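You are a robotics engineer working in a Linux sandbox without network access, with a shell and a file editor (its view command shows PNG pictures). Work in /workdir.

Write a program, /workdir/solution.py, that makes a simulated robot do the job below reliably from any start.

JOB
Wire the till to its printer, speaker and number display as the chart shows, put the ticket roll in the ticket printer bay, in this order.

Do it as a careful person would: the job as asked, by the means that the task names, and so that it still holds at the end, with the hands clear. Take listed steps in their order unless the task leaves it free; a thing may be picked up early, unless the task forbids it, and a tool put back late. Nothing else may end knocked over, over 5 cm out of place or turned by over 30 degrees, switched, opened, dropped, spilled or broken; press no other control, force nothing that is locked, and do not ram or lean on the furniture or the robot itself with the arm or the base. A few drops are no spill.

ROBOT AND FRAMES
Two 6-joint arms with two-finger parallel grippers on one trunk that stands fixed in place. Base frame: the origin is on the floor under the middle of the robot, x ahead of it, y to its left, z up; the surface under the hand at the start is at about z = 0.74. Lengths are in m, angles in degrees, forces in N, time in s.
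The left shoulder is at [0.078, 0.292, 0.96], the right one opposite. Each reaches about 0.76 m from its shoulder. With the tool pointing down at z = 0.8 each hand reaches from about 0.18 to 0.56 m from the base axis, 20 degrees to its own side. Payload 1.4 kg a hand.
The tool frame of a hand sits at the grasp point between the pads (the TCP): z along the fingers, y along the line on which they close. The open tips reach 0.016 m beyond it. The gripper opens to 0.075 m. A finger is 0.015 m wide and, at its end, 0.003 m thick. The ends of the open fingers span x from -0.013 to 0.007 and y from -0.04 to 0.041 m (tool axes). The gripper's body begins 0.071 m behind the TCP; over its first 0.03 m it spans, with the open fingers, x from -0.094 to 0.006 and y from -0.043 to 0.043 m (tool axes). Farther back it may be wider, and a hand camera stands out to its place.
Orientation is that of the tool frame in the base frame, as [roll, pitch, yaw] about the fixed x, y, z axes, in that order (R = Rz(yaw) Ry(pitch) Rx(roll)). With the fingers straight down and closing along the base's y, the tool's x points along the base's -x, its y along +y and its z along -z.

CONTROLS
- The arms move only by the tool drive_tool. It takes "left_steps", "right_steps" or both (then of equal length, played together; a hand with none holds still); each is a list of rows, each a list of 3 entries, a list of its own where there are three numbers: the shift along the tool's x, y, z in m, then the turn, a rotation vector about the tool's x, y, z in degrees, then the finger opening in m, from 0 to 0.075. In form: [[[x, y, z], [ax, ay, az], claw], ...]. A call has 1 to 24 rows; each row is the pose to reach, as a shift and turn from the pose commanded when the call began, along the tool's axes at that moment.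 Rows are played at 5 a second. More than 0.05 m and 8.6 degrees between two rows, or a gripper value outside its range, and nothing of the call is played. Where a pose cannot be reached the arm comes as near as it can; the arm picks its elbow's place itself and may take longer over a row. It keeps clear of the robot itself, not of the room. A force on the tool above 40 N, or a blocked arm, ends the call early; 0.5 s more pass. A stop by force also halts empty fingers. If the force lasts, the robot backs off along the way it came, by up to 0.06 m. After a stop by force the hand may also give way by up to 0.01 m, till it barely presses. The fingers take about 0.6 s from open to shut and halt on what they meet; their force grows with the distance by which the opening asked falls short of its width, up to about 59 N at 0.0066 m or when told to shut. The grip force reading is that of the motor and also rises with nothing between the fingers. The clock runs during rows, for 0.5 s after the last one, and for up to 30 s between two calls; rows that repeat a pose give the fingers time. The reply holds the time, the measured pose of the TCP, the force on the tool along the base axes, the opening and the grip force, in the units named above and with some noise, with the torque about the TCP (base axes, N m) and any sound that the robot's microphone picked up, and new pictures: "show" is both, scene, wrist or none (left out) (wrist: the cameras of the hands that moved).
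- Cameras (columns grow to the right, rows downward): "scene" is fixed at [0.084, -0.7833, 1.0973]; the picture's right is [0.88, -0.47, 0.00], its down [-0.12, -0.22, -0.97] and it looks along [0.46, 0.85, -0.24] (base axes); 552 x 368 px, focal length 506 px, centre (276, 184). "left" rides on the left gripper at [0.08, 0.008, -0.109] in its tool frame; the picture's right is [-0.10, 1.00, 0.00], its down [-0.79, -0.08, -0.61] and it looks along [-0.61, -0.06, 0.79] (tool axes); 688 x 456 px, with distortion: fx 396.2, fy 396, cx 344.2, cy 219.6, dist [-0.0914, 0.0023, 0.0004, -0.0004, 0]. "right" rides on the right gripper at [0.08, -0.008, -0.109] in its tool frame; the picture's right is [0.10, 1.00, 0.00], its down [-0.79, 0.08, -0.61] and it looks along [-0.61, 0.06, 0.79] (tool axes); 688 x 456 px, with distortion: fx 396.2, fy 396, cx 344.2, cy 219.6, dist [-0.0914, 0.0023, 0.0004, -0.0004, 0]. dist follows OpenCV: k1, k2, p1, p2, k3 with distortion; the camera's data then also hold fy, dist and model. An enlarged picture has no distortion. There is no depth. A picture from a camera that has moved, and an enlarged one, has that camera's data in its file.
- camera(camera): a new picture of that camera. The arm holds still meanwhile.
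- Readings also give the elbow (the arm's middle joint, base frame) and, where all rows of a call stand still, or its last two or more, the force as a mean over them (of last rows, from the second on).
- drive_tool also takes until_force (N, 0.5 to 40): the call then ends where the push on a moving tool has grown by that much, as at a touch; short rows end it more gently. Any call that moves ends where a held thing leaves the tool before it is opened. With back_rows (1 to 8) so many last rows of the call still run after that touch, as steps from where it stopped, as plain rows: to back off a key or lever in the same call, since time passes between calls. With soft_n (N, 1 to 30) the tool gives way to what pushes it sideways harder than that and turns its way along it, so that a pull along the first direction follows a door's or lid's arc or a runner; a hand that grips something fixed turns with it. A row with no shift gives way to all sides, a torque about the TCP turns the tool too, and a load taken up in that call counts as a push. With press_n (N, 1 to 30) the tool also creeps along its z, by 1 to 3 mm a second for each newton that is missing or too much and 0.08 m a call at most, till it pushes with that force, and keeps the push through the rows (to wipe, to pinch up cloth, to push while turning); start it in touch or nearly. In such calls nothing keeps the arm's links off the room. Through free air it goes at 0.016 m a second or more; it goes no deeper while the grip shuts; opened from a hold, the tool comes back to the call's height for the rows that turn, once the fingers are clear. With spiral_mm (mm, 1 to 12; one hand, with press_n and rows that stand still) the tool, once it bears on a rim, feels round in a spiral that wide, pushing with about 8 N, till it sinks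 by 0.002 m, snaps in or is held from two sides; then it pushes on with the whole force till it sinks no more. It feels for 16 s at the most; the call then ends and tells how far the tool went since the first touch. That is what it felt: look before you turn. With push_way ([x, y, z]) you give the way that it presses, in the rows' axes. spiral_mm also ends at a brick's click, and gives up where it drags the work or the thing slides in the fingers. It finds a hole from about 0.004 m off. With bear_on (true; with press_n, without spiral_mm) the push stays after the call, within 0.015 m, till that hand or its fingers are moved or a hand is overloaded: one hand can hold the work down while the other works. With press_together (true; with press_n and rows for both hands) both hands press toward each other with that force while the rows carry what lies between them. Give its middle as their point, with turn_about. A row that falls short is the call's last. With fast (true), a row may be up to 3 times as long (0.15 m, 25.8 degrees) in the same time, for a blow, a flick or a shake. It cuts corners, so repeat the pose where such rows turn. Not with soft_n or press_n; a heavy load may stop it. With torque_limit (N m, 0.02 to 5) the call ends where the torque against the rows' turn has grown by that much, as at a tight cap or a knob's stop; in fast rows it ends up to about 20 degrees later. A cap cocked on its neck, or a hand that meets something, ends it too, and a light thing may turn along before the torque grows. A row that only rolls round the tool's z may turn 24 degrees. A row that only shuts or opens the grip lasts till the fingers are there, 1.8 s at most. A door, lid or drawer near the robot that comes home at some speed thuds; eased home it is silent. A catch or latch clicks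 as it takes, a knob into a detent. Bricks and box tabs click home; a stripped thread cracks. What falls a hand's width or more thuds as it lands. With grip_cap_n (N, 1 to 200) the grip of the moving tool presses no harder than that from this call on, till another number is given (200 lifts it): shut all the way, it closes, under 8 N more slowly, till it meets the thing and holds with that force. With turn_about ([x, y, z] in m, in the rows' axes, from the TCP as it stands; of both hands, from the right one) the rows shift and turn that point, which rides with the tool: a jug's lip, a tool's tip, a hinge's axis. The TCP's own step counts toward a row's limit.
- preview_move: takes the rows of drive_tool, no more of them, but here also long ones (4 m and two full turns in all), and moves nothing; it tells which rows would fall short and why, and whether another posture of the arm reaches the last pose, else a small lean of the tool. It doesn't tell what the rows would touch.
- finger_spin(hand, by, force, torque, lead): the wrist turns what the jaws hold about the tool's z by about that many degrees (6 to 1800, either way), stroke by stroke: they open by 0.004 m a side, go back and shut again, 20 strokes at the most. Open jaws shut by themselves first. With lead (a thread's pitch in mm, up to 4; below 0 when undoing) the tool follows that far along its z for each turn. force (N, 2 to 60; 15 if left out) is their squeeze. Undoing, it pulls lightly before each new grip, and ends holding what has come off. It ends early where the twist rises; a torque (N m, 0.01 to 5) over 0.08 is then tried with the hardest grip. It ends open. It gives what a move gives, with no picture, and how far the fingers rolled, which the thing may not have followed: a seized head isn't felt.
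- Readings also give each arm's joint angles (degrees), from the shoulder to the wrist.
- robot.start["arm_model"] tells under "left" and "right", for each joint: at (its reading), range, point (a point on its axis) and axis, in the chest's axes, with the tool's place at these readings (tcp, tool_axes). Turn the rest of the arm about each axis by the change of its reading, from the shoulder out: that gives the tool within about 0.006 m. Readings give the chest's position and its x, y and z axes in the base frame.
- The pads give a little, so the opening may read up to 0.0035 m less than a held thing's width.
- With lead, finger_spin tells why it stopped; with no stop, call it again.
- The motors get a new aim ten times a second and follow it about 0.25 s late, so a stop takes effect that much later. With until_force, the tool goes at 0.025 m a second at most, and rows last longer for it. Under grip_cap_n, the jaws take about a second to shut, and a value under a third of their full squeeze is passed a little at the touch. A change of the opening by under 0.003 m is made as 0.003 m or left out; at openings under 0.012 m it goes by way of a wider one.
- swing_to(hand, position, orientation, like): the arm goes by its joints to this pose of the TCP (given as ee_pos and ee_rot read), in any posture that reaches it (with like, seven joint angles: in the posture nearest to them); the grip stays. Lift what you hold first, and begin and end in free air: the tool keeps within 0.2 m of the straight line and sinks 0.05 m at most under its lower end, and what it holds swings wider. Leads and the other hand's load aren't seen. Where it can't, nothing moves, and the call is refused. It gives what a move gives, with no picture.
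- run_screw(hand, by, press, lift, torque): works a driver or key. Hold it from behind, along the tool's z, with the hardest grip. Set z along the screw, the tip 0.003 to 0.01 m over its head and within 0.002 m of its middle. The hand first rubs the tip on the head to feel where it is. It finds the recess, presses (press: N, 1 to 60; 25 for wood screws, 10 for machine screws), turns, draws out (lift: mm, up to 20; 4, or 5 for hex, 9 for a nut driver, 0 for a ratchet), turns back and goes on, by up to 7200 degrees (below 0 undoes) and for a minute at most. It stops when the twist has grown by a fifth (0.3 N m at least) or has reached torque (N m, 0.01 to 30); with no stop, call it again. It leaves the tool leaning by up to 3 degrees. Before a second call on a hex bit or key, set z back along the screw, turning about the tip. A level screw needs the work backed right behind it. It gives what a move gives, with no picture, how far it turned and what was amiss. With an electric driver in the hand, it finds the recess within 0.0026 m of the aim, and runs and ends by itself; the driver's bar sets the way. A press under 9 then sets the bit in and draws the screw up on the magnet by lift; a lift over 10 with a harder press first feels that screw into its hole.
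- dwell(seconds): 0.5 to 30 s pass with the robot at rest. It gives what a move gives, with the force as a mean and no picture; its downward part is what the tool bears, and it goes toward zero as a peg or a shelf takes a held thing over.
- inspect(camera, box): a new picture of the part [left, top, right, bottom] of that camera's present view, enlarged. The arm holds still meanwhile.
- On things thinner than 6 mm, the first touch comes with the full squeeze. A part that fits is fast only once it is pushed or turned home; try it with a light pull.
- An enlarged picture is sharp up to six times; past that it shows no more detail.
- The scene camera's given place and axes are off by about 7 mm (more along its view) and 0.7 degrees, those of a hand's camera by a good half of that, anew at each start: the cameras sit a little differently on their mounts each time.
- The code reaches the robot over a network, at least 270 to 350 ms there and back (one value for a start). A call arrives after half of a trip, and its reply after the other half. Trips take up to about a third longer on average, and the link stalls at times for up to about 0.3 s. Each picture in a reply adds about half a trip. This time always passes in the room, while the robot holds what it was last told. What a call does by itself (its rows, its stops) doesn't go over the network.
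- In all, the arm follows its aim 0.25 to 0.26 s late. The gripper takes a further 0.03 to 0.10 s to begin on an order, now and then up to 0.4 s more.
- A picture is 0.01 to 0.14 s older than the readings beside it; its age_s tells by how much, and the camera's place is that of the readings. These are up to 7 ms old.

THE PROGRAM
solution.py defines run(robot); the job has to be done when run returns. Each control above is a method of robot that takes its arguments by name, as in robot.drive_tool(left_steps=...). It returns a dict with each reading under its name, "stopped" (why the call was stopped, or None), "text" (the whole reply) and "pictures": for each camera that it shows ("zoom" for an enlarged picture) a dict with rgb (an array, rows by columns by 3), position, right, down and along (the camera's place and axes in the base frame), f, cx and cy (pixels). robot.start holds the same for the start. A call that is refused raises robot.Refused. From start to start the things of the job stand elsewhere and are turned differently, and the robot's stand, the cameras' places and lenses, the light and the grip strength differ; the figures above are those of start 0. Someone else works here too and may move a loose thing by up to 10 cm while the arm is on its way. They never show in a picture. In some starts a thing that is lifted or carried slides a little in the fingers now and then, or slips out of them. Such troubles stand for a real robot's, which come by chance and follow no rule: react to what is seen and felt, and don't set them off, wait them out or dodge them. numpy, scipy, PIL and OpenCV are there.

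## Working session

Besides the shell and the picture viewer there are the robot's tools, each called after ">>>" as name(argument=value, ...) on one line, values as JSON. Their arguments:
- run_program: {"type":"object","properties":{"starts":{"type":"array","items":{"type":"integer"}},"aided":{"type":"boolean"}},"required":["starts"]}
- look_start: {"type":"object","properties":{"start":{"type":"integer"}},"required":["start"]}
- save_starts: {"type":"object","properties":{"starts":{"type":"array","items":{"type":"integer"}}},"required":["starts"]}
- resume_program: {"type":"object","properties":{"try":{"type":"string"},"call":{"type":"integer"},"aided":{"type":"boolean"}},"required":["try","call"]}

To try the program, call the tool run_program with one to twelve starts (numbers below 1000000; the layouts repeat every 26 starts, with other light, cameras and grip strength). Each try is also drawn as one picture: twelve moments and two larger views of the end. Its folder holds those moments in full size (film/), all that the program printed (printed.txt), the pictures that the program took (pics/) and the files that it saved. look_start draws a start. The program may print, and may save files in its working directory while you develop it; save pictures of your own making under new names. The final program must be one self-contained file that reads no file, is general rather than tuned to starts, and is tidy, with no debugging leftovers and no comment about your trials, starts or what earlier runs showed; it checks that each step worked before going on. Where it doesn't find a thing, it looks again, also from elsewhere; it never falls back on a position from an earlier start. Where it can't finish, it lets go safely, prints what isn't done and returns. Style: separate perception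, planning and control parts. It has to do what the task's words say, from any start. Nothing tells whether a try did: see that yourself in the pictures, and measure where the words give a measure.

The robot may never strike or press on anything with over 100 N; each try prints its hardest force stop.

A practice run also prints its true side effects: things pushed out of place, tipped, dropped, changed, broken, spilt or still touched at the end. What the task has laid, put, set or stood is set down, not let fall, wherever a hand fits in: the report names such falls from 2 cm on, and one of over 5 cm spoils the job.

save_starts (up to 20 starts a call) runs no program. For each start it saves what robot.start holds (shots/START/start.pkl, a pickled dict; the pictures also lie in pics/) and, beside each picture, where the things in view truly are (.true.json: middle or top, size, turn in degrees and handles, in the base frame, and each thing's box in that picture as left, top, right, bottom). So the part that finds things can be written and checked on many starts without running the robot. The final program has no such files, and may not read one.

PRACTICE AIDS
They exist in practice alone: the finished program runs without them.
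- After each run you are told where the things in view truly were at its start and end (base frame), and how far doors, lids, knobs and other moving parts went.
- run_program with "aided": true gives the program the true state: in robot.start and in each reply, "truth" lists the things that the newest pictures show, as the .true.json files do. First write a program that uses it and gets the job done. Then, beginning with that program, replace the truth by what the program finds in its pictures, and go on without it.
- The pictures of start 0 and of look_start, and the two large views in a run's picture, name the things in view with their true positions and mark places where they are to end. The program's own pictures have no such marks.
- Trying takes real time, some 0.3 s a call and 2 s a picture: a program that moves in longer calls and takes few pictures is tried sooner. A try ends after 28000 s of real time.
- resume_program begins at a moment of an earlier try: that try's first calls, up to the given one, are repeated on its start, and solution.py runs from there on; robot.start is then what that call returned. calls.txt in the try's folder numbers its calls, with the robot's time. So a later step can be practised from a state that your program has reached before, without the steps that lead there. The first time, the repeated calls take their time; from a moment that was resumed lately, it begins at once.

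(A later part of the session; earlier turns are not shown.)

View /workdir/runs/014_start13/film.png

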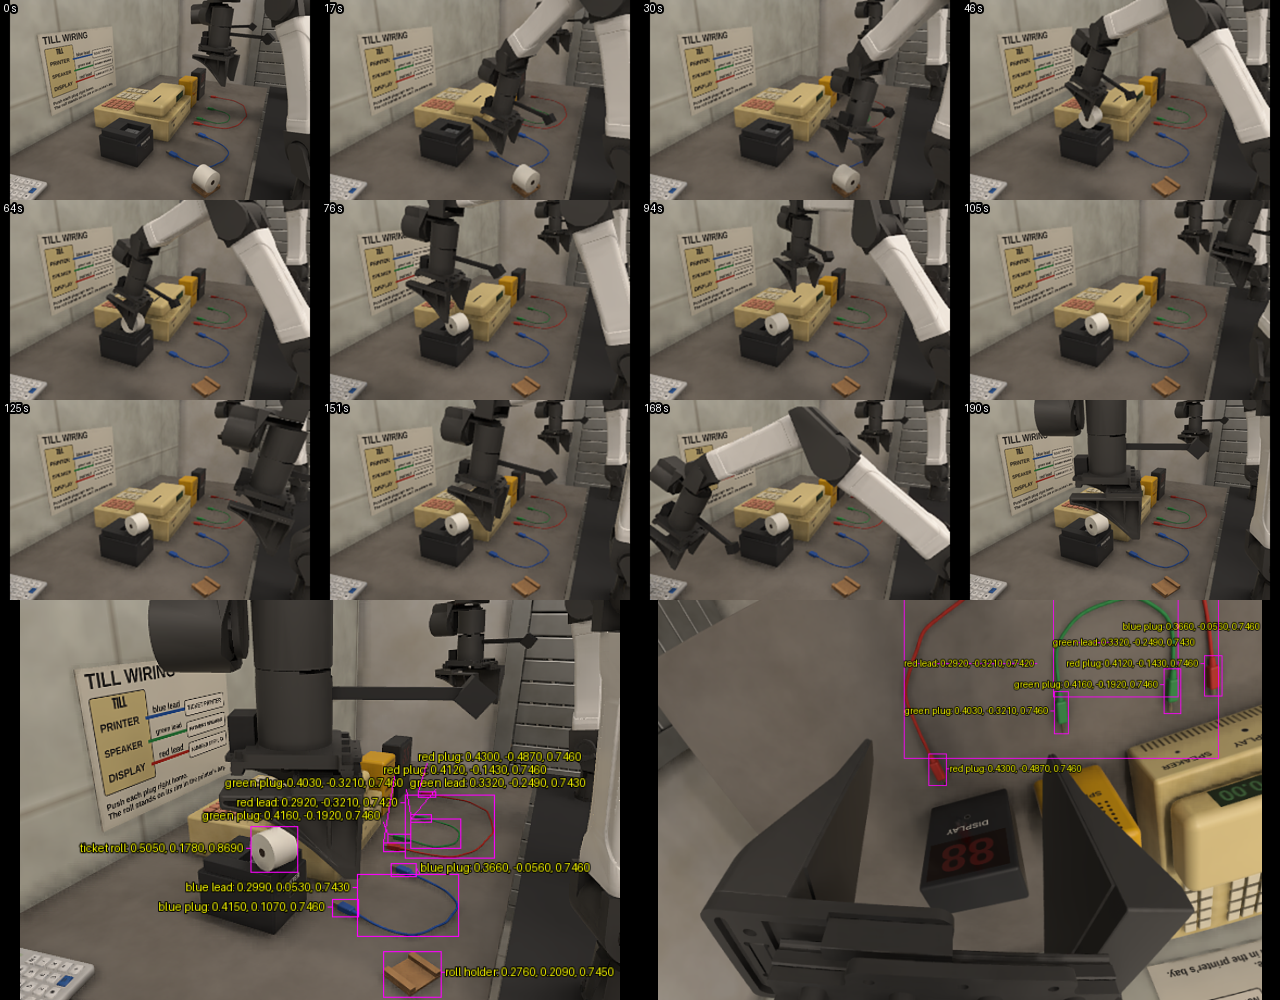

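```bash
cd /workdir && ls -la src dev runs && wc -l src/*.py
```

```text
dev:
total 96348
drwxr-xr-x 2 agent agent     4096 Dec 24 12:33 .
drwxr-xr-x 9 agent agent     4096 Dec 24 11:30 ..
-rw-r--r-- 1 agent agent    10530 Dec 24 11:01 P.pkl
-rw-r--r-- 1 agent agent     2425 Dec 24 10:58 ba.py
-rw-r--r-- 1 agent agent     2969 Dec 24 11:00 ba2.py
-rwxr-xr-x 1 agent agent      138 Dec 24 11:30 build.sh
-rw-r--r-- 1 agent agent     1029 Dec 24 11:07 fing.py
-rw-r--r-- 1 agent agent     2084 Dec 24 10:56 glyph.py
-rw-r--r-- 1 agent agent     1137 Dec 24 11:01 kinfit.py
-rw-r--r-- 1 agent agent     1873 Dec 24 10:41 lib0.py
-rw-r--r-- 1 agent agent     5758 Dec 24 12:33 logger.py
-rw-r--r-- 1 agent agent  2423678 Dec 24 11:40 m0.png
-rw-r--r-- 1 agent agent  1225095 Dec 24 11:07 m1.png
-rw-r--r-- 1 agent agent  2753681 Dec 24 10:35 m2.png
-rw-r--r-- 1 agent agent      862 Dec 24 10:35 montage.py
-rw-r--r-- 1 agent agent 59717334 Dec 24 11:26 plugs.pkl
-rw-r--r-- 1 agent agent    24767 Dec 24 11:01 poses.pkl
-rw-r--r-- 1 agent agent     1674 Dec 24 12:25 replay.py
-rw-r--r-- 1 agent agent 32299268 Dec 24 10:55 sfm.pkl
-rw-r--r-- 1 agent agent     8891 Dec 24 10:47 sfm.py
-rw-r--r-- 1 agent agent      782 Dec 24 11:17 src.py
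-rw-r--r-- 1 agent agent     1149 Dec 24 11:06 steps.py
-rw-r--r-- 1 agent agent      765 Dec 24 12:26 t_bay.py
-rw-r--r-- 1 agent agent     1452 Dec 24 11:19 t_dims.py
-rw-r--r-- 1 agent agent     1081 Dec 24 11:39 t_hand.py
-rw-r--r-- 1 agent agent      830 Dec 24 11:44 t_k.py
-rw-r--r-- 1 agent agent      710 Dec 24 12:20 t_lag.py
-rw-r--r-- 1 agent agent      663 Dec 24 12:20 t_lag2.py
-rw-r--r-- 1 agent agent     1029 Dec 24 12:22 t_lag3.py
-rw-r--r-- 1 agent agent      966 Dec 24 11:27 t_lay.py
-rw-r--r-- 1 agent agent      636 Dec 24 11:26 t_plug.py
-rw-r--r-- 1 agent agent      538 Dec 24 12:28 t_roll.py
-rw-r--r-- 1 agent agent     1027 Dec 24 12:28 t_roll2.py
-rw-r--r-- 1 agent agent      979 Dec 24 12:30 t_roll3.py
-rw-r--r-- 1 agent agent      959 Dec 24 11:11 t_row.py
-rw-r--r-- 1 agent agent      482 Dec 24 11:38 t_track.py
-rw-r--r-- 1 agent agent      300 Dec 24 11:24 t_world.py
-rw-r--r-- 1 agent agent     1404 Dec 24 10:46 tri.py
-rw-r--r-- 1 agent agent      319 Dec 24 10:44 v1.py
-rw-r--r-- 1 agent agent     1092 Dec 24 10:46 v2.py
-rw-r--r-- 1 agent agent      356 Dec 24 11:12 v3.py
-rw-r--r-- 1 agent agent     1646 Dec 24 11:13 v4.py
-rw-r--r-- 1 agent agent     1327 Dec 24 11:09 wire.py
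-rw-r--r-- 1 agent agent     5582 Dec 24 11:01 x0.pkl
-rw-r--r-- 1 agent agent     2868 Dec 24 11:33 x1.py
-rw-r--r-- 1 agent agent     4200 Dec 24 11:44 x2.py
-rw-r--r-- 1 agent agent     1294 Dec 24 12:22 x3.py
-rw-r--r-- 1 agent agent      205 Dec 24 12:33 x4.py

runs:
total 84
drwxr-xr-x 21 agent agent 4096 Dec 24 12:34 .
drwxr-xr-x  9 agent agent 4096 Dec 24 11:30 ..
drwxr-xr-x  3 agent agent 4096 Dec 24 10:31 002_start1
drwxr-xr-x  4 agent agent 4096 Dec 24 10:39 004_start0
drwxr-xr-x  4 agent agent 4096 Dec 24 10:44 005_start0
drwxr-xr-x  4 agent agent 4096 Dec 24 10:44 005_start26
drwxr-xr-x  4 agent agent 4096 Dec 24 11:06 006_start0
drwxr-xr-x  4 agent agent 4096 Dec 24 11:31 007_start0
drwxr-xr-x  4 agent agent 4096 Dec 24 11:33 008_start0
drwxr-xr-x  4 agent agent 4096 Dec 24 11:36 009_start0
drwxr-xr-x  4 agent agent 4096 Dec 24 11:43 010_start0
drwxr-xr-x  4 agent agent 4096 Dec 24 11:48 011_start0
drwxr-xr-x  4 agent agent 4096 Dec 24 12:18 012_start0
drwxr-xr-x  4 agent agent 4096 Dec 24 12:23 013_start0
drwxr-xr-x  4 agent agent 4096 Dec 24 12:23 013_start2
drwxr-xr-x  4 agent agent 4096 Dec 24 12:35 014_start0
drwxr-xr-x  4 agent agent 4096 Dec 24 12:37 014_start11
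drwxr-xr-x  4 agent agent 4096 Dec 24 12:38 014_start13
drwxr-xr-x  4 agent agent 4096 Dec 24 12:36 014_start15
drwxr-xr-x  4 agent agent 4096 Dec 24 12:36 014_start22
drwxr-xr-x  4 agent agent 4096 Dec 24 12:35 014_start24

src:
total 124
drwxr-xr-x 2 agent agent  4096 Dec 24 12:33 .
drwxr-xr-x 9 agent agent  4096 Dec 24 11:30 ..
-rw-r--r-- 1 agent agent  4906 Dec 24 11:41 10_base.py
-rw-r--r-- 1 agent agent  8938 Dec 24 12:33 20_models.py
-rw-r--r-- 1 agent agent  1123 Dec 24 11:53 25_plugs.py
-rw-r--r-- 1 agent agent  6763 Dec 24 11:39 30_camera.py
-rw-r--r-- 1 agent agent 14194 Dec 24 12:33 40_world.py
-rw-r--r-- 1 agent agent 10262 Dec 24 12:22 50_outlines.py
-rw-r--r-- 1 agent agent  4619 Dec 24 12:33 55_roll.py
-rw-r--r-- 1 agent agent  9672 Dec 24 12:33 70_planning.py
-rw-r--r-- 1 agent agent  7726 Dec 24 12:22 80_control.py
-rw-r--r-- 1 agent agent  8518 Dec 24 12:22 84_plugging.py
-rw-r--r-- 1 agent agent  4522 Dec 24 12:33 86_loading.py
-rw-r--r-- 1 agent agent  5876 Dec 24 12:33 90_job.py
  140 src/10_base.py
  174 src/20_models.py
   44 src/25_plugs.py
  127 src/30_camera.py
  264 src/40_world.py
  190 src/50_outlines.py
   86 src/55_roll.py
  192 src/70_planning.py
  171 src/80_control.py
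  179 src/84_plugging.py
   97 src/86_loading.py
  132 src/90_job.py
 1796 total
```

```bash
cd /workdir && cat src/10_base.py src/20_models.py src/25_plugs.py src/30_camera.py
```

```text
"""Wires a till to its printer, speaker and number display, then loads the ticket roll.

Parts: models of the things, geometry and kinematics, perception, planning, control, the job.
Lengths are in metres and angles in radians unless a name or comment says otherwise.
"""
import itertools
from dataclasses import dataclass, field
from functools import lru_cache

import cv2
import numpy as np
from scipy import ndimage
from scipy.optimize import least_squares
from scipy.spatial.transform import Rotation

MM = 0.001
DEG = np.pi / 180
TABLE_Z = 0.74
UP = np.array([0.0, 0.0, 1.0])
HANDS = ("left", "right")


# ======================================================================================
# Geometry and kinematics
# ======================================================================================

def turn(vector):
    """Rotation matrix of a rotation vector."""
    return cv2.Rodrigues(np.asarray(vector, float))[0]


def turn_vector(matrix):
    return Rotation.from_matrix(matrix).as_rotvec()


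def frame(axes=None, origin=(0, 0, 0)):
    pose = np.eye(4)
    if axes is not None:
        pose[:3, :3] = axes
    pose[:3, 3] = origin
    return pose


def inverse(pose):
    return frame(pose[:3, :3].T, -pose[:3, :3].T @ pose[:3, 3])


def carry(pose, points):
    """Points given in a frame, expressed in that frame's parent."""
    return np.asarray(points, float) @ pose[:3, :3].T + pose[:3, 3]


def nudged(pose, step):
    """The pose shifted by step[:3] and turned by step[3:], both in its own axes."""
    return pose @ frame(turn(step[3:]), step[:3])


def shifted(pose, shift):
    return frame(pose[:3, :3], pose[:3, 3] + shift)


def gap(start, end):
    """The step that nudges start onto end."""
    between = inverse(start) @ end
    return np.r_[between[:3, 3], turn_vector(between[:3, :3])]


def level_frame(x, y, heading, z=TABLE_Z):
    return frame(turn(UP * heading), (x, y, z))


def heading_of(pose):
    return np.arctan2(pose[1, 0], pose[0, 0])


def wrapped(angle):
    return (angle + np.pi) % (2 * np.pi) - np.pi


def unit(vector):
    return vector / np.linalg.norm(vector, axis=-1, keepdims=True)


def tool_axes(heading, tilt):
    """Fingers down and closing across the heading, then tilted so that they point along it."""
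    return turn(UP * heading) @ turn([0, -tilt, 0]) @ np.diag([-1.0, 1.0, -1.0])


def jacobian(function, x, step=1e-6):
    """Value and numerical derivative of a vector function."""
    value = function(x)
    return value, np.stack([(function(x + e) - value) / step for e in np.eye(len(x)) * step], axis=1)


class Kinematics:
    """The six moving joints of one arm, in the base frame."""

    def __init__(self, start, hand):
        model = start["arm_model"][hand]
        self.moving = [i for i, (low, high) in enumerate(model["range"]) if high > low]
        chest = np.array(start["chest position"])
        self.home = np.radians(model["at"])[self.moving]
        self.limits = np.radians(model["range"])[self.moving]
        self.points = np.array(model["point"])[self.moving] + chest
        self.axes = unit(np.array(model["axis"])[self.moving])
        axes = Rotation.from_matrix(np.array(model["tool_axes"]).T).as_matrix()
        self.tool = frame(axes, np.array(model["tcp"]) + chest)

    def chain(self, joints):
        """Tool pose, and each joint's point and axis."""
        pose, points, axes = np.eye(4), [], []
        for point, axis, angle in zip(self.points, self.axes, joints - self.home):
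            points.append(carry(pose, point))
            axes.append(pose[:3, :3] @ axis)
            rotation = turn(axis * angle)
            pose = pose @ frame(rotation, point - rotation @ point)
        return pose @ self.tool, np.array(points), np.array(axes)

    def motion(self, joints):
        """Tool pose, and the tool's step (in its own axes) for each radian of each joint."""
        pose, points, axes = self.chain(joints)
        rotation = pose[:3, :3]
        return pose, np.hstack([np.cross(axes, pose[:3, 3] - points) @ rotation, axes @ rotation]).T

    def solve(self, goal, joints=None):
        """Joint angles that reach the pose, or None."""
        joints = self.home.copy() if joints is None else joints.copy()
        weight = np.array([1, 1, 1, 0.2, 0.2, 0.2])
        for _ in range(40):
            pose, motion = self.motion(joints)
            error, motion = gap(pose, goal) * weight, motion * weight[:, None]
            if np.linalg.norm(error) < 0.03 * MM:
                return joints
            step = np.linalg.solve(motion.T @ motion + 1e-4 * np.eye(6), motion.T @ error)
            joints = np.clip(joints + step / max(1, np.abs(step).max() / 0.4), *self.limits.T)
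        return None

    def room(self, joints):
        """Angle left to the nearest joint stop."""
        return min((joints - self.limits[:, 0]).min(), (self.limits[:, 1] - joints).min())


# ======================================================================================
# Models of the things
# ======================================================================================

# Bold capitals of the printed labels, 100 units high: advance, then outline and holes as x y pairs.
GLYPHS = {
    "A": (105, "4 0 40 100 65 100 101 0 80 0 72 26 33 26 25 0", "38 41 66 41 52 85"),
    "D": (105, "10 0 10 100 47 100 69 97 85 87 96 70 99 50 96 31 86 14 71 4 52 0",
          "31 16 50 16 65 20 75 33 78 50 75 67 65 79 47 84 31 84"),
    "E": (97, "10 0 10 100 88 100 88 84 31 84 31 59 84 59 84 43 31 43 31 16 91 16 91 0"),
    "I": (40.4, "10 0 10 100 31 100 31 0"),
    "K": (105, "10 0 10 100 31 100 31 55 76 100 100 100 58 58 104 0 79 0 43 46 31 36 31 0"),
    "L": (88.8, "10 0 10 100 31 100 31 16 84 16 84 0"),
    "N": (105, "10 0 10 100 34 100 77 24 77 100 95 100 95 0 71 0 28 76 28 0"),
    "P": (97, "10 0 10 100 55 100 72 97 84 89 91 77 92 66 88 53 79 42 68 37 55 35 31 35 31 0",
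          "31 51 53 51 65 55 71 67 66 79 52 84 31 84"),
    "R": (105, "10 0 10 100 60 100 76 98 88 92 96 81 97 70 95 58 87 48 75 42 102 0 78 0 55 38 31 38 31 0",
          "31 54 58 54 71 58 76 69 71 80 58 84 31 84"),
    "S": (97, "4 26 24 29 29 20 38 15 49 14 64 17 71 27 67 36 55 41 30 47 16 55 9 64 8 75 12 88 24 98 48 101 "
              "70 98 82 90 89 75 68 73 62 83 48 87 33 84 28 74 33 66 47 61 71 55 85 46 91 30 87 13 74 2 48 -1 "
              "25 1 11 11"),
    "T": (88.8, "34 0 34 84 2 84 2 100 87 100 87 84 55 84 55 0"),
    "Y": (83.6, "25 0 25 41 -11 100 11 100 35 58 60 100 82 100 46 41 46 0"),
    "8": (80.8, "40 101 24 99 12 91 7 76 11 61 24 52 10 45 4 28 8 12 21 2 40 -2 60 2 73 12 77 28 71 45 57 52 "
                "70 61 74 76 69 91 57 99",
          "40 45 51 41 56 29 52 17 40 13 29 17 25 29 30 41", "40 87 50 83 53 73 50 63 40 59 31 63 28 73 31 83"),
}


def box_outline(u, v, width, height):
    return np.array([(-1, -1), (-1, 1), (1, 1), (1, -1)]) * (width / 2, height / 2) + (u, v)


def disc_outline(u, v, diameter, corners=32):
    angles = np.arange(corners) * 2 * np.pi / corners
    return np.c_[np.cos(angles), np.sin(angles)] * diameter / 2 + (u, v)


def lettering(word, u, v, width, height):
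    """The outlines of each letter of a word whose middle is at (u, v)."""
    letters, pen = [], 0
    for letter in word:
        advance, *outlines = GLYPHS[letter]
        letters.append([np.array(o.split(), float).reshape(-1, 2) + (pen, 0) for o in outlines])
        pen += advance
    left, right = letters[0][0][:, 0].min(), letters[-1][0][:, 0].max()
    scale = (width / (right - left), height / 100)
    return [[(o - ((left + right) / 2, 50)) * scale + (u, v) for o in letter] for letter in letters]


@dataclass(eq=False)
class Face:
    """What is printed on the side of a device that carries its sockets.

    Places are in mm: u to the right of the face's middle, v above the table. The device's frame
    stands at u = v = 0, with x pointing into the device.
    """
    paint: float
    ink: float
    shapes: list = field(default_factory=list)
    marks: list = field(default_factory=list)
    letters: list = field(default_factory=list)
    landmarks: list = field(default_factory=list)
    sockets: dict = field(default_factory=dict)

    def add(self, outlines, shade, margin=None):
        """Prints a shape; with a margin, it also becomes a mark to measure by."""
        self.shapes.append((outlines, shade))
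        if margin is not None:
            corners = np.vstack(outlines)
            self.marks.append((*(corners.min(0) - margin), *(corners.max(0) + margin)))

    def add_socket(self, name, u, label):
        """Prints a socket and its label, given as (offset, width, height)."""
        size, (offset, width, height) = SOCKET_SIZES[name], label
        outline = box_outline if len(size) == 2 else disc_outline
        self.add([outline(u, SOCKET_V, *np.add(size, 2 * SOCKET_RIM))], 150, margin=0.8)
        self.add([outline(u, SOCKET_V, *size)], 30)
        self.sockets[name] = self.marks[-1]
        for letter in lettering(name.upper(), u + offset, LABEL_V, width, height):
            self.add(letter, self.ink, margin=1.4)
            self.letters.append(self.marks.pop())
        self.landmarks.append((u - width / 2 - 3, SOCKET_V - 8, u + width / 2 + 3, LABEL_V + 7))


SOCKET_SIZES = {"printer": (12.6, 9.2), "speaker": (4.4,), "display": (6.4,)}
SOCKET_RIM, SOCKET_PROUD, SOCKET_V, LABEL_V = 0.8, 0.3, 45.0, 65.7


def make_faces():
    till, printer, speaker, display = Face(180, 35), Face(50, 240), Face(160, 35), Face(48, 230)
    till.add_socket("printer", -90, label=(0.0, 53.0, 8.6))
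    till.add_socket("display", 20, label=(0.0, 53.5, 8.9))
    till.add_socket("speaker", 100, label=(-0.25, 54.35, 7.9))
    for vents in np.split(np.linspace(-126.4, 127.3, 36), 12):
        till.add([box_outline(u, 15.55, 2.4, 17) for u in vents], 50, margin=2.2)
    printer.add_socket("printer", 0, label=(0.2, 53.8, 8.6))
    speaker.add_socket("speaker", 0, label=(-0.05, 54.25, 7.9))
    for columns in np.split(np.linspace(-27, 27, 8), 4):
        for rows in np.split(84 + 7.48 * np.arange(6), 3):
            speaker.add([disc_outline(u, v, 3.7) for u in columns for v in rows], 35, margin=1.8)
    display.add_socket("display", 0, label=(0.2, 53.5, 8.9))
    display.add([box_outline(0, 113, 88, 58)], 22)
    for digit in lettering("88", -0.15, 112.65, 61.6, 39.5):
        display.add(digit, 100, margin=1.5)
    return {"till": till, "printer": printer, "speaker": speaker, "display": display}


FACES = make_faces()
DEVICES = tuple(FACES)


def face_points(uv, proud=0.0):
    """Places on a face, in mm, as points in the device's frame."""
    uv = np.asarray(uv, float)
    return np.stack([np.full(uv.shape[:-1], -proud), -uv[..., 0], uv[..., 1]], axis=-1) * MM


# Boxes (near x, far x, right y, left y, bottom z, top z) in each device's frame.
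SOLIDS = {
    "till": [(0, 0.32, -0.145, 0.145, 0, 0.083), (0.014, 0.14, -0.125, 0.125, 0.083, 0.137),
             (0.16, 0.30, -0.13, 0.13, 0.083, 0.095)],
    "printer": [(0, 0.115, -0.0525, 0.0525, 0, 0.105)],
    "speaker": [(0, 0.07, -0.0425, 0.0425, 0, 0.139)],
    "display": [(0, 0.04, -0.0525, 0.0525, 0, 0.149)],
}
# How far to the left of the till each device roughly stands; this only guides the search for it.
ROW = {"till": 0.0, "printer": 0.255, "speaker": -0.235, "display": -0.37}

OPEN = 0.075
CAMERA_AT = np.array([0.08, 0.0, -0.109])
# Sections through the end of a finger: z, front x, back x, thickness.
FINGER_END = ((0.016, -0.004, 0.005, 0.0028), (0.004, -0.0145, 0.0052, 0.0052), (-0.006, -0.023, 0.0055, 0.007))
# A finger seen from the side (x, z), and boxes round the gripper, the wrist and the camera.
FINGER_PROFILE = ((0.0055, -0.071), (0.0055, -0.02), (0.005, 0.016), (-0.004, 0.016), (-0.032, -0.017),
                  (-0.05, -0.038), (-0.068, -0.046), (-0.094, -0.05), (-0.094, -0.071))
HAND_BLOCKS = ((-0.094, 0.006, -0.043, 0.043, -0.101, -0.071), (-0.1, 0.01, -0.045, 0.045, -0.135, -0.101),
               (-0.125, 0.0, -0.045, 0.045, -0.2, -0.135), (0.068, 0.091, -0.02, 0.02, -0.124, -0.101))


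def finger_end(side, opening):
    """Corners of the end of the finger on the +y (side 1) or -y (side -1) side, in the tool frame."""
    return np.array([(x, side * (opening / 2 + y), z) for z, front, back, thickness in FINGER_END
                     for x in (front, back) for y in (0, thickness)])


def past_fingers(points, eye, opening, margin):
    """Which points the eye sees clear of nearly shut fingers; all in the tool frame."""
    x, y, z = np.moveaxis(np.linspace(points, eye, 60), 2, 0)
    front = np.interp(-z, *np.array([(-z, x) for x, z in FINGER_PROFILE[3:8]]).T)
    within = (np.abs(y) > opening / 2 - margin) & (x > front - margin) & (x < 0.0055 + margin) & (z < 0.016 + margin)
    return ~within.any(axis=0)


def box_corners(box):
    return np.array(list(itertools.product(box[:2], box[2:4], box[4:])), float)


def box_distance(points, box):
    """Distance of points from a box; negative inside it."""
    beyond = np.maximum(np.array(box[::2]) - points, points - np.array(box[1::2]))
    return np.linalg.norm(np.maximum(beyond, 0), axis=-1) + np.minimum(beyond.max(axis=-1), 0)


# The direction, in the tool frame, in which the camera sees past the fingertips.
FREE_SIGHT = np.array([-np.sin(19 * DEG), 0.0, np.cos(19 * DEG)])
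ROLL_RADIUS, ROLL_CORE, ROLL_WIDTH = 0.029, 0.006, 0.044
# The roll with its holder, in the roll's frame: y along its axis, z up.
ROLL_BOX = (-0.031, 0.031, -0.026, 0.026, -0.033, 0.03)
# The middle of the roll as it stands in the bay, in the printer's frame, and the height of the bay's walls.
ROLL_SEAT, BAY_DEPTH = np.array([0.047, 0.0, 0.08 + ROLL_RADIUS]), 0.024
ROLL_RIMS = np.array([(x, side * ROLL_WIDTH / 2, z) for x, z in disc_outline(0, 0, 2 * ROLL_RADIUS) for side in (-1, 1)])


@dataclass(frozen=True)
class Lead:
    """A lead and the shape of its two plugs.

    A plug's frame sits in the middle of the front of its body: x along the tip, z up as it lies.
    """
    colour: str
    device: str
    width: float
    length: float
    tip: float
    height: float = 12 * MM
    rounding: float = 3.0 * MM
    boot: float = 10 * MM
    boot_radii: tuple = (4.0 * MM, 2.8 * MM)

    @property
    def middle(self):
        return np.array([-self.length / 2, 0, 0])

    @property
    def point(self):
        return np.array([self.tip, 0, 0])

    @property
    def box(self):
        return -self.length - self.boot, self.tip, -self.width / 2, self.width / 2, -self.height / 2, self.height / 2


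LEADS = (Lead("blue", "printer", 16 * MM, 28 * MM, 13 * MM),
         Lead("green", "speaker", 12 * MM, 28 * MM, 14 * MM),
         Lead("red", "display", 12 * MM, 28 * MM, 10 * MM))


@dataclass(frozen=True)
class Port:
    """The socket of a device that a lead goes into."""
    device: str
    lead: Lead

    def __str__(self):
        return f"the {self.lead.colour} lead into the {self.device}"


# ======================================================================================
# Perception: pictures, and the printed marks on the devices
# ======================================================================================

class Picture:
    """One picture, with the camera's pose as read and as best known (x right, y down, z ahead)."""

    def __init__(self, data):
        axes = Rotation.from_matrix(np.c_[data["right"], data["down"], data["along"]]).as_matrix()
        self.read_pose = self.pose = frame(axes, data["position"])
        self.focal = np.array([data["f"], data.get("fy", data["f"])])
        self.centre = np.array([data["cx"], data["cy"]]) - PIXEL_SHIFT
        self.lens = np.array(data.get("dist", np.zeros(5)), float)
        self.rgb = np.asarray(data["rgb"], np.float32)
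        self.size = np.array(self.rgb.shape[1::-1])
        self.grey = self.rgb[..., :2].min(axis=2)

    def distorted(self, flat):
        k1, k2, p1, p2, k3 = self.lens[:5]
        x, y = flat[..., 0], flat[..., 1]
        r2 = np.minimum(x * x + y * y, 2.5)
        radial = 1 + r2 * (k1 + r2 * (k2 + r2 * k3))
        return np.stack([x * radial + 2 * p1 * x * y + p2 * (r2 + 2 * x * x),
                         y * radial + 2 * p2 * x * y + p1 * (r2 + 2 * y * y)], axis=-1)

    def pixels(self, points, pose=None):
        local = carry(inverse(self.pose if pose is None else pose), points)
        return self.distorted(local[..., :2] / np.maximum(local[..., 2:], 1e-3)) * self.focal + self.centre

    def rays(self, pixels):
        seen = (np.asarray(pixels, float) - self.centre) / self.focal
        flat = seen.copy()
        for _ in range(8):
            flat += seen - self.distorted(flat)
        return unit(np.concatenate([flat, np.ones_like(flat[..., :1])], axis=-1)) @ self.pose[:3, :3].T

    def on_level(self, pixels, z):
        """Where the pixels' rays meet the level plane at height z."""
        rays, eye = self.rays(pixels), self.pose[:3, 3]
        return eye + rays * (z - eye[2]) / np.minimum(rays[..., 2:], -1e-3)

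    def holds(self, pixels, margin=1):
        return np.all((pixels >= margin) & (pixels <= self.size - 1 - margin), axis=-1)

    def sample(self, image, pixels, interpolation=cv2.INTER_LINEAR):
        return cv2.remap(image, pixels.astype(np.float32), None, interpolation, borderMode=cv2.BORDER_REPLICATE)


PIXEL_SHIFT = 0.5
PRINT_STEP = 0.1


@lru_cache(maxsize=None)
def printed(device, area):
    """An area (left, bottom, right, top; mm) of a device's face, drawn from its model."""
    left, bottom, right, top = area
    step = PRINT_STEP / 2
    image = np.full((round((top - bottom) / step), round((right - left) / step)), FACES[device].paint, np.uint8)
    for outlines, shade in FACES[device].shapes:
        corners = [np.round((((o - (left, top)) * (1, -1)) / step - 0.5) * 16).astype(np.int32) for o in outlines]
        cv2.fillPoly(image, corners, shade, shift=4)
    return cv2.resize(image, None, fx=0.5, fy=0.5, interpolation=cv2.INTER_AREA).astype(np.float32)


def peak(scores):
    """Sub-pixel place (column, row) and height of the highest score, or None at the border."""
    row, column = np.unravel_index(scores.argmax(), scores.shape)
    if not (0 < row < scores.shape[0] - 1 and 0 < column < scores.shape[1] - 1):
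        return None
    lines = scores[row, column - 1:column + 2], scores[row - 1:row + 2, column]
    fine = [0.5 * (a - c) / min(a - 2 * b + c, -1e-9) for a, b, c in lines]
    return np.add((column, row), fine), scores[row, column]


def match_area(picture, device, pose, area, reach, least_scale=1.0):
    """Seeks an area of a face within reach (mm) of where it is expected.

    Gives its middle in the device's frame, the pixel that shows it and the correlation, or None.
    """
    middle, size = np.add(area[:2], area[2:]) / 2, np.subtract(area[2:], area[:2])
    proud = SOCKET_PROUD if area in FACES[device].sockets.values() else 0.0
    probe = carry(pose, face_points(middle + np.array([(0, 0), (1, 0), (0, 1)])))
    sight = unit(probe[0] - picture.pose[:3, 3])
    pixels = picture.pixels(probe)
    scale = np.linalg.norm(pixels[1:] - pixels[0], axis=1)
    if (sight @ pose[:3, 0] < 0.25 or sight @ picture.pose[:3, 2] < 0.6 or scale.min() < least_scale
            or not picture.holds(pixels[0], margin=-reach * scale.min())):
        return None
    count = np.maximum(np.round(size * np.minimum(scale * (1.0 if reach > 4 else 2.0), 8)), 4).astype(int)
    step = size / count
    pad = np.ceil(reach / step).astype(int) + 1
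    grid = np.stack(np.meshgrid(*[np.arange(n + 2 * p) - (n - 1) / 2 - p for n, p in zip(count, pad)]), axis=-1)
    where = picture.pixels(carry(pose, face_points(middle + grid * step * (1, -1), proud)))
    is_digit = device == "display" and area[1] > 80
    seen = picture.sample(picture.rgb[..., 0].copy() if is_digit else picture.grey, where, cv2.INTER_CUBIC)
    blur = 0.6 / scale / PRINT_STEP
    model = cv2.GaussianBlur(printed(device, area), (0, 0), blur[0], sigmaY=blur[1])
    model = cv2.resize(model, tuple(count.tolist()), interpolation=cv2.INTER_AREA)
    found = peak(cv2.matchTemplate(seen, model, cv2.TM_CCOEFF_NORMED))
    if found is None:
        return None
    place = middle + (found[0] - pad) * step * (1, -1)
    if not picture.holds(picture.pixels(carry(pose, face_points(box_outline(*place, *size * 0.9)))), 0).all():
        return None
    return face_points(middle, proud), picture.pixels(carry(pose, face_points(place, proud))), found[1]


def match_glimpse(picture, device, pose, window, reach):
    """Tells which part of a face a picture shows in a window where that part is expected.

    Gives the point of the device at the window's middle, its pixel and the correlation, or None.
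    """
    middle, size = np.add(window[:2], window[2:]) / 2, np.subtract(window[2:], window[:2])
    grid = np.stack(np.meshgrid(*[np.arange(n) - (n - 1) / 2 for n in np.round(size / PRINT_STEP)]), axis=-1)
    where = picture.pixels(carry(pose, face_points(middle + grid * PRINT_STEP * (1, -1))))
    if not picture.holds(where).all():
        return None
    area = (*np.floor(middle - size / 2 - reach).tolist(), *np.ceil(middle + size / 2 + reach).tolist())
    pixel_size = size[0] / np.linalg.norm(where[0, 0] - where[0, -1])
    model = cv2.GaussianBlur(printed(device, area), (0, 0), 0.7 * pixel_size / PRINT_STEP)
    found = peak(cv2.matchTemplate(model, picture.sample(picture.grey, where, cv2.INTER_CUBIC), cv2.TM_CCOEFF_NORMED))
    if found is None:
        return None
    place = (area[0], area[3]) + (found[0] + np.array(where.shape[1::-1]) / 2) * PRINT_STEP * (1, -1)
    return face_points(place), picture.pixels(carry(pose, face_points(middle))), found[1]
```

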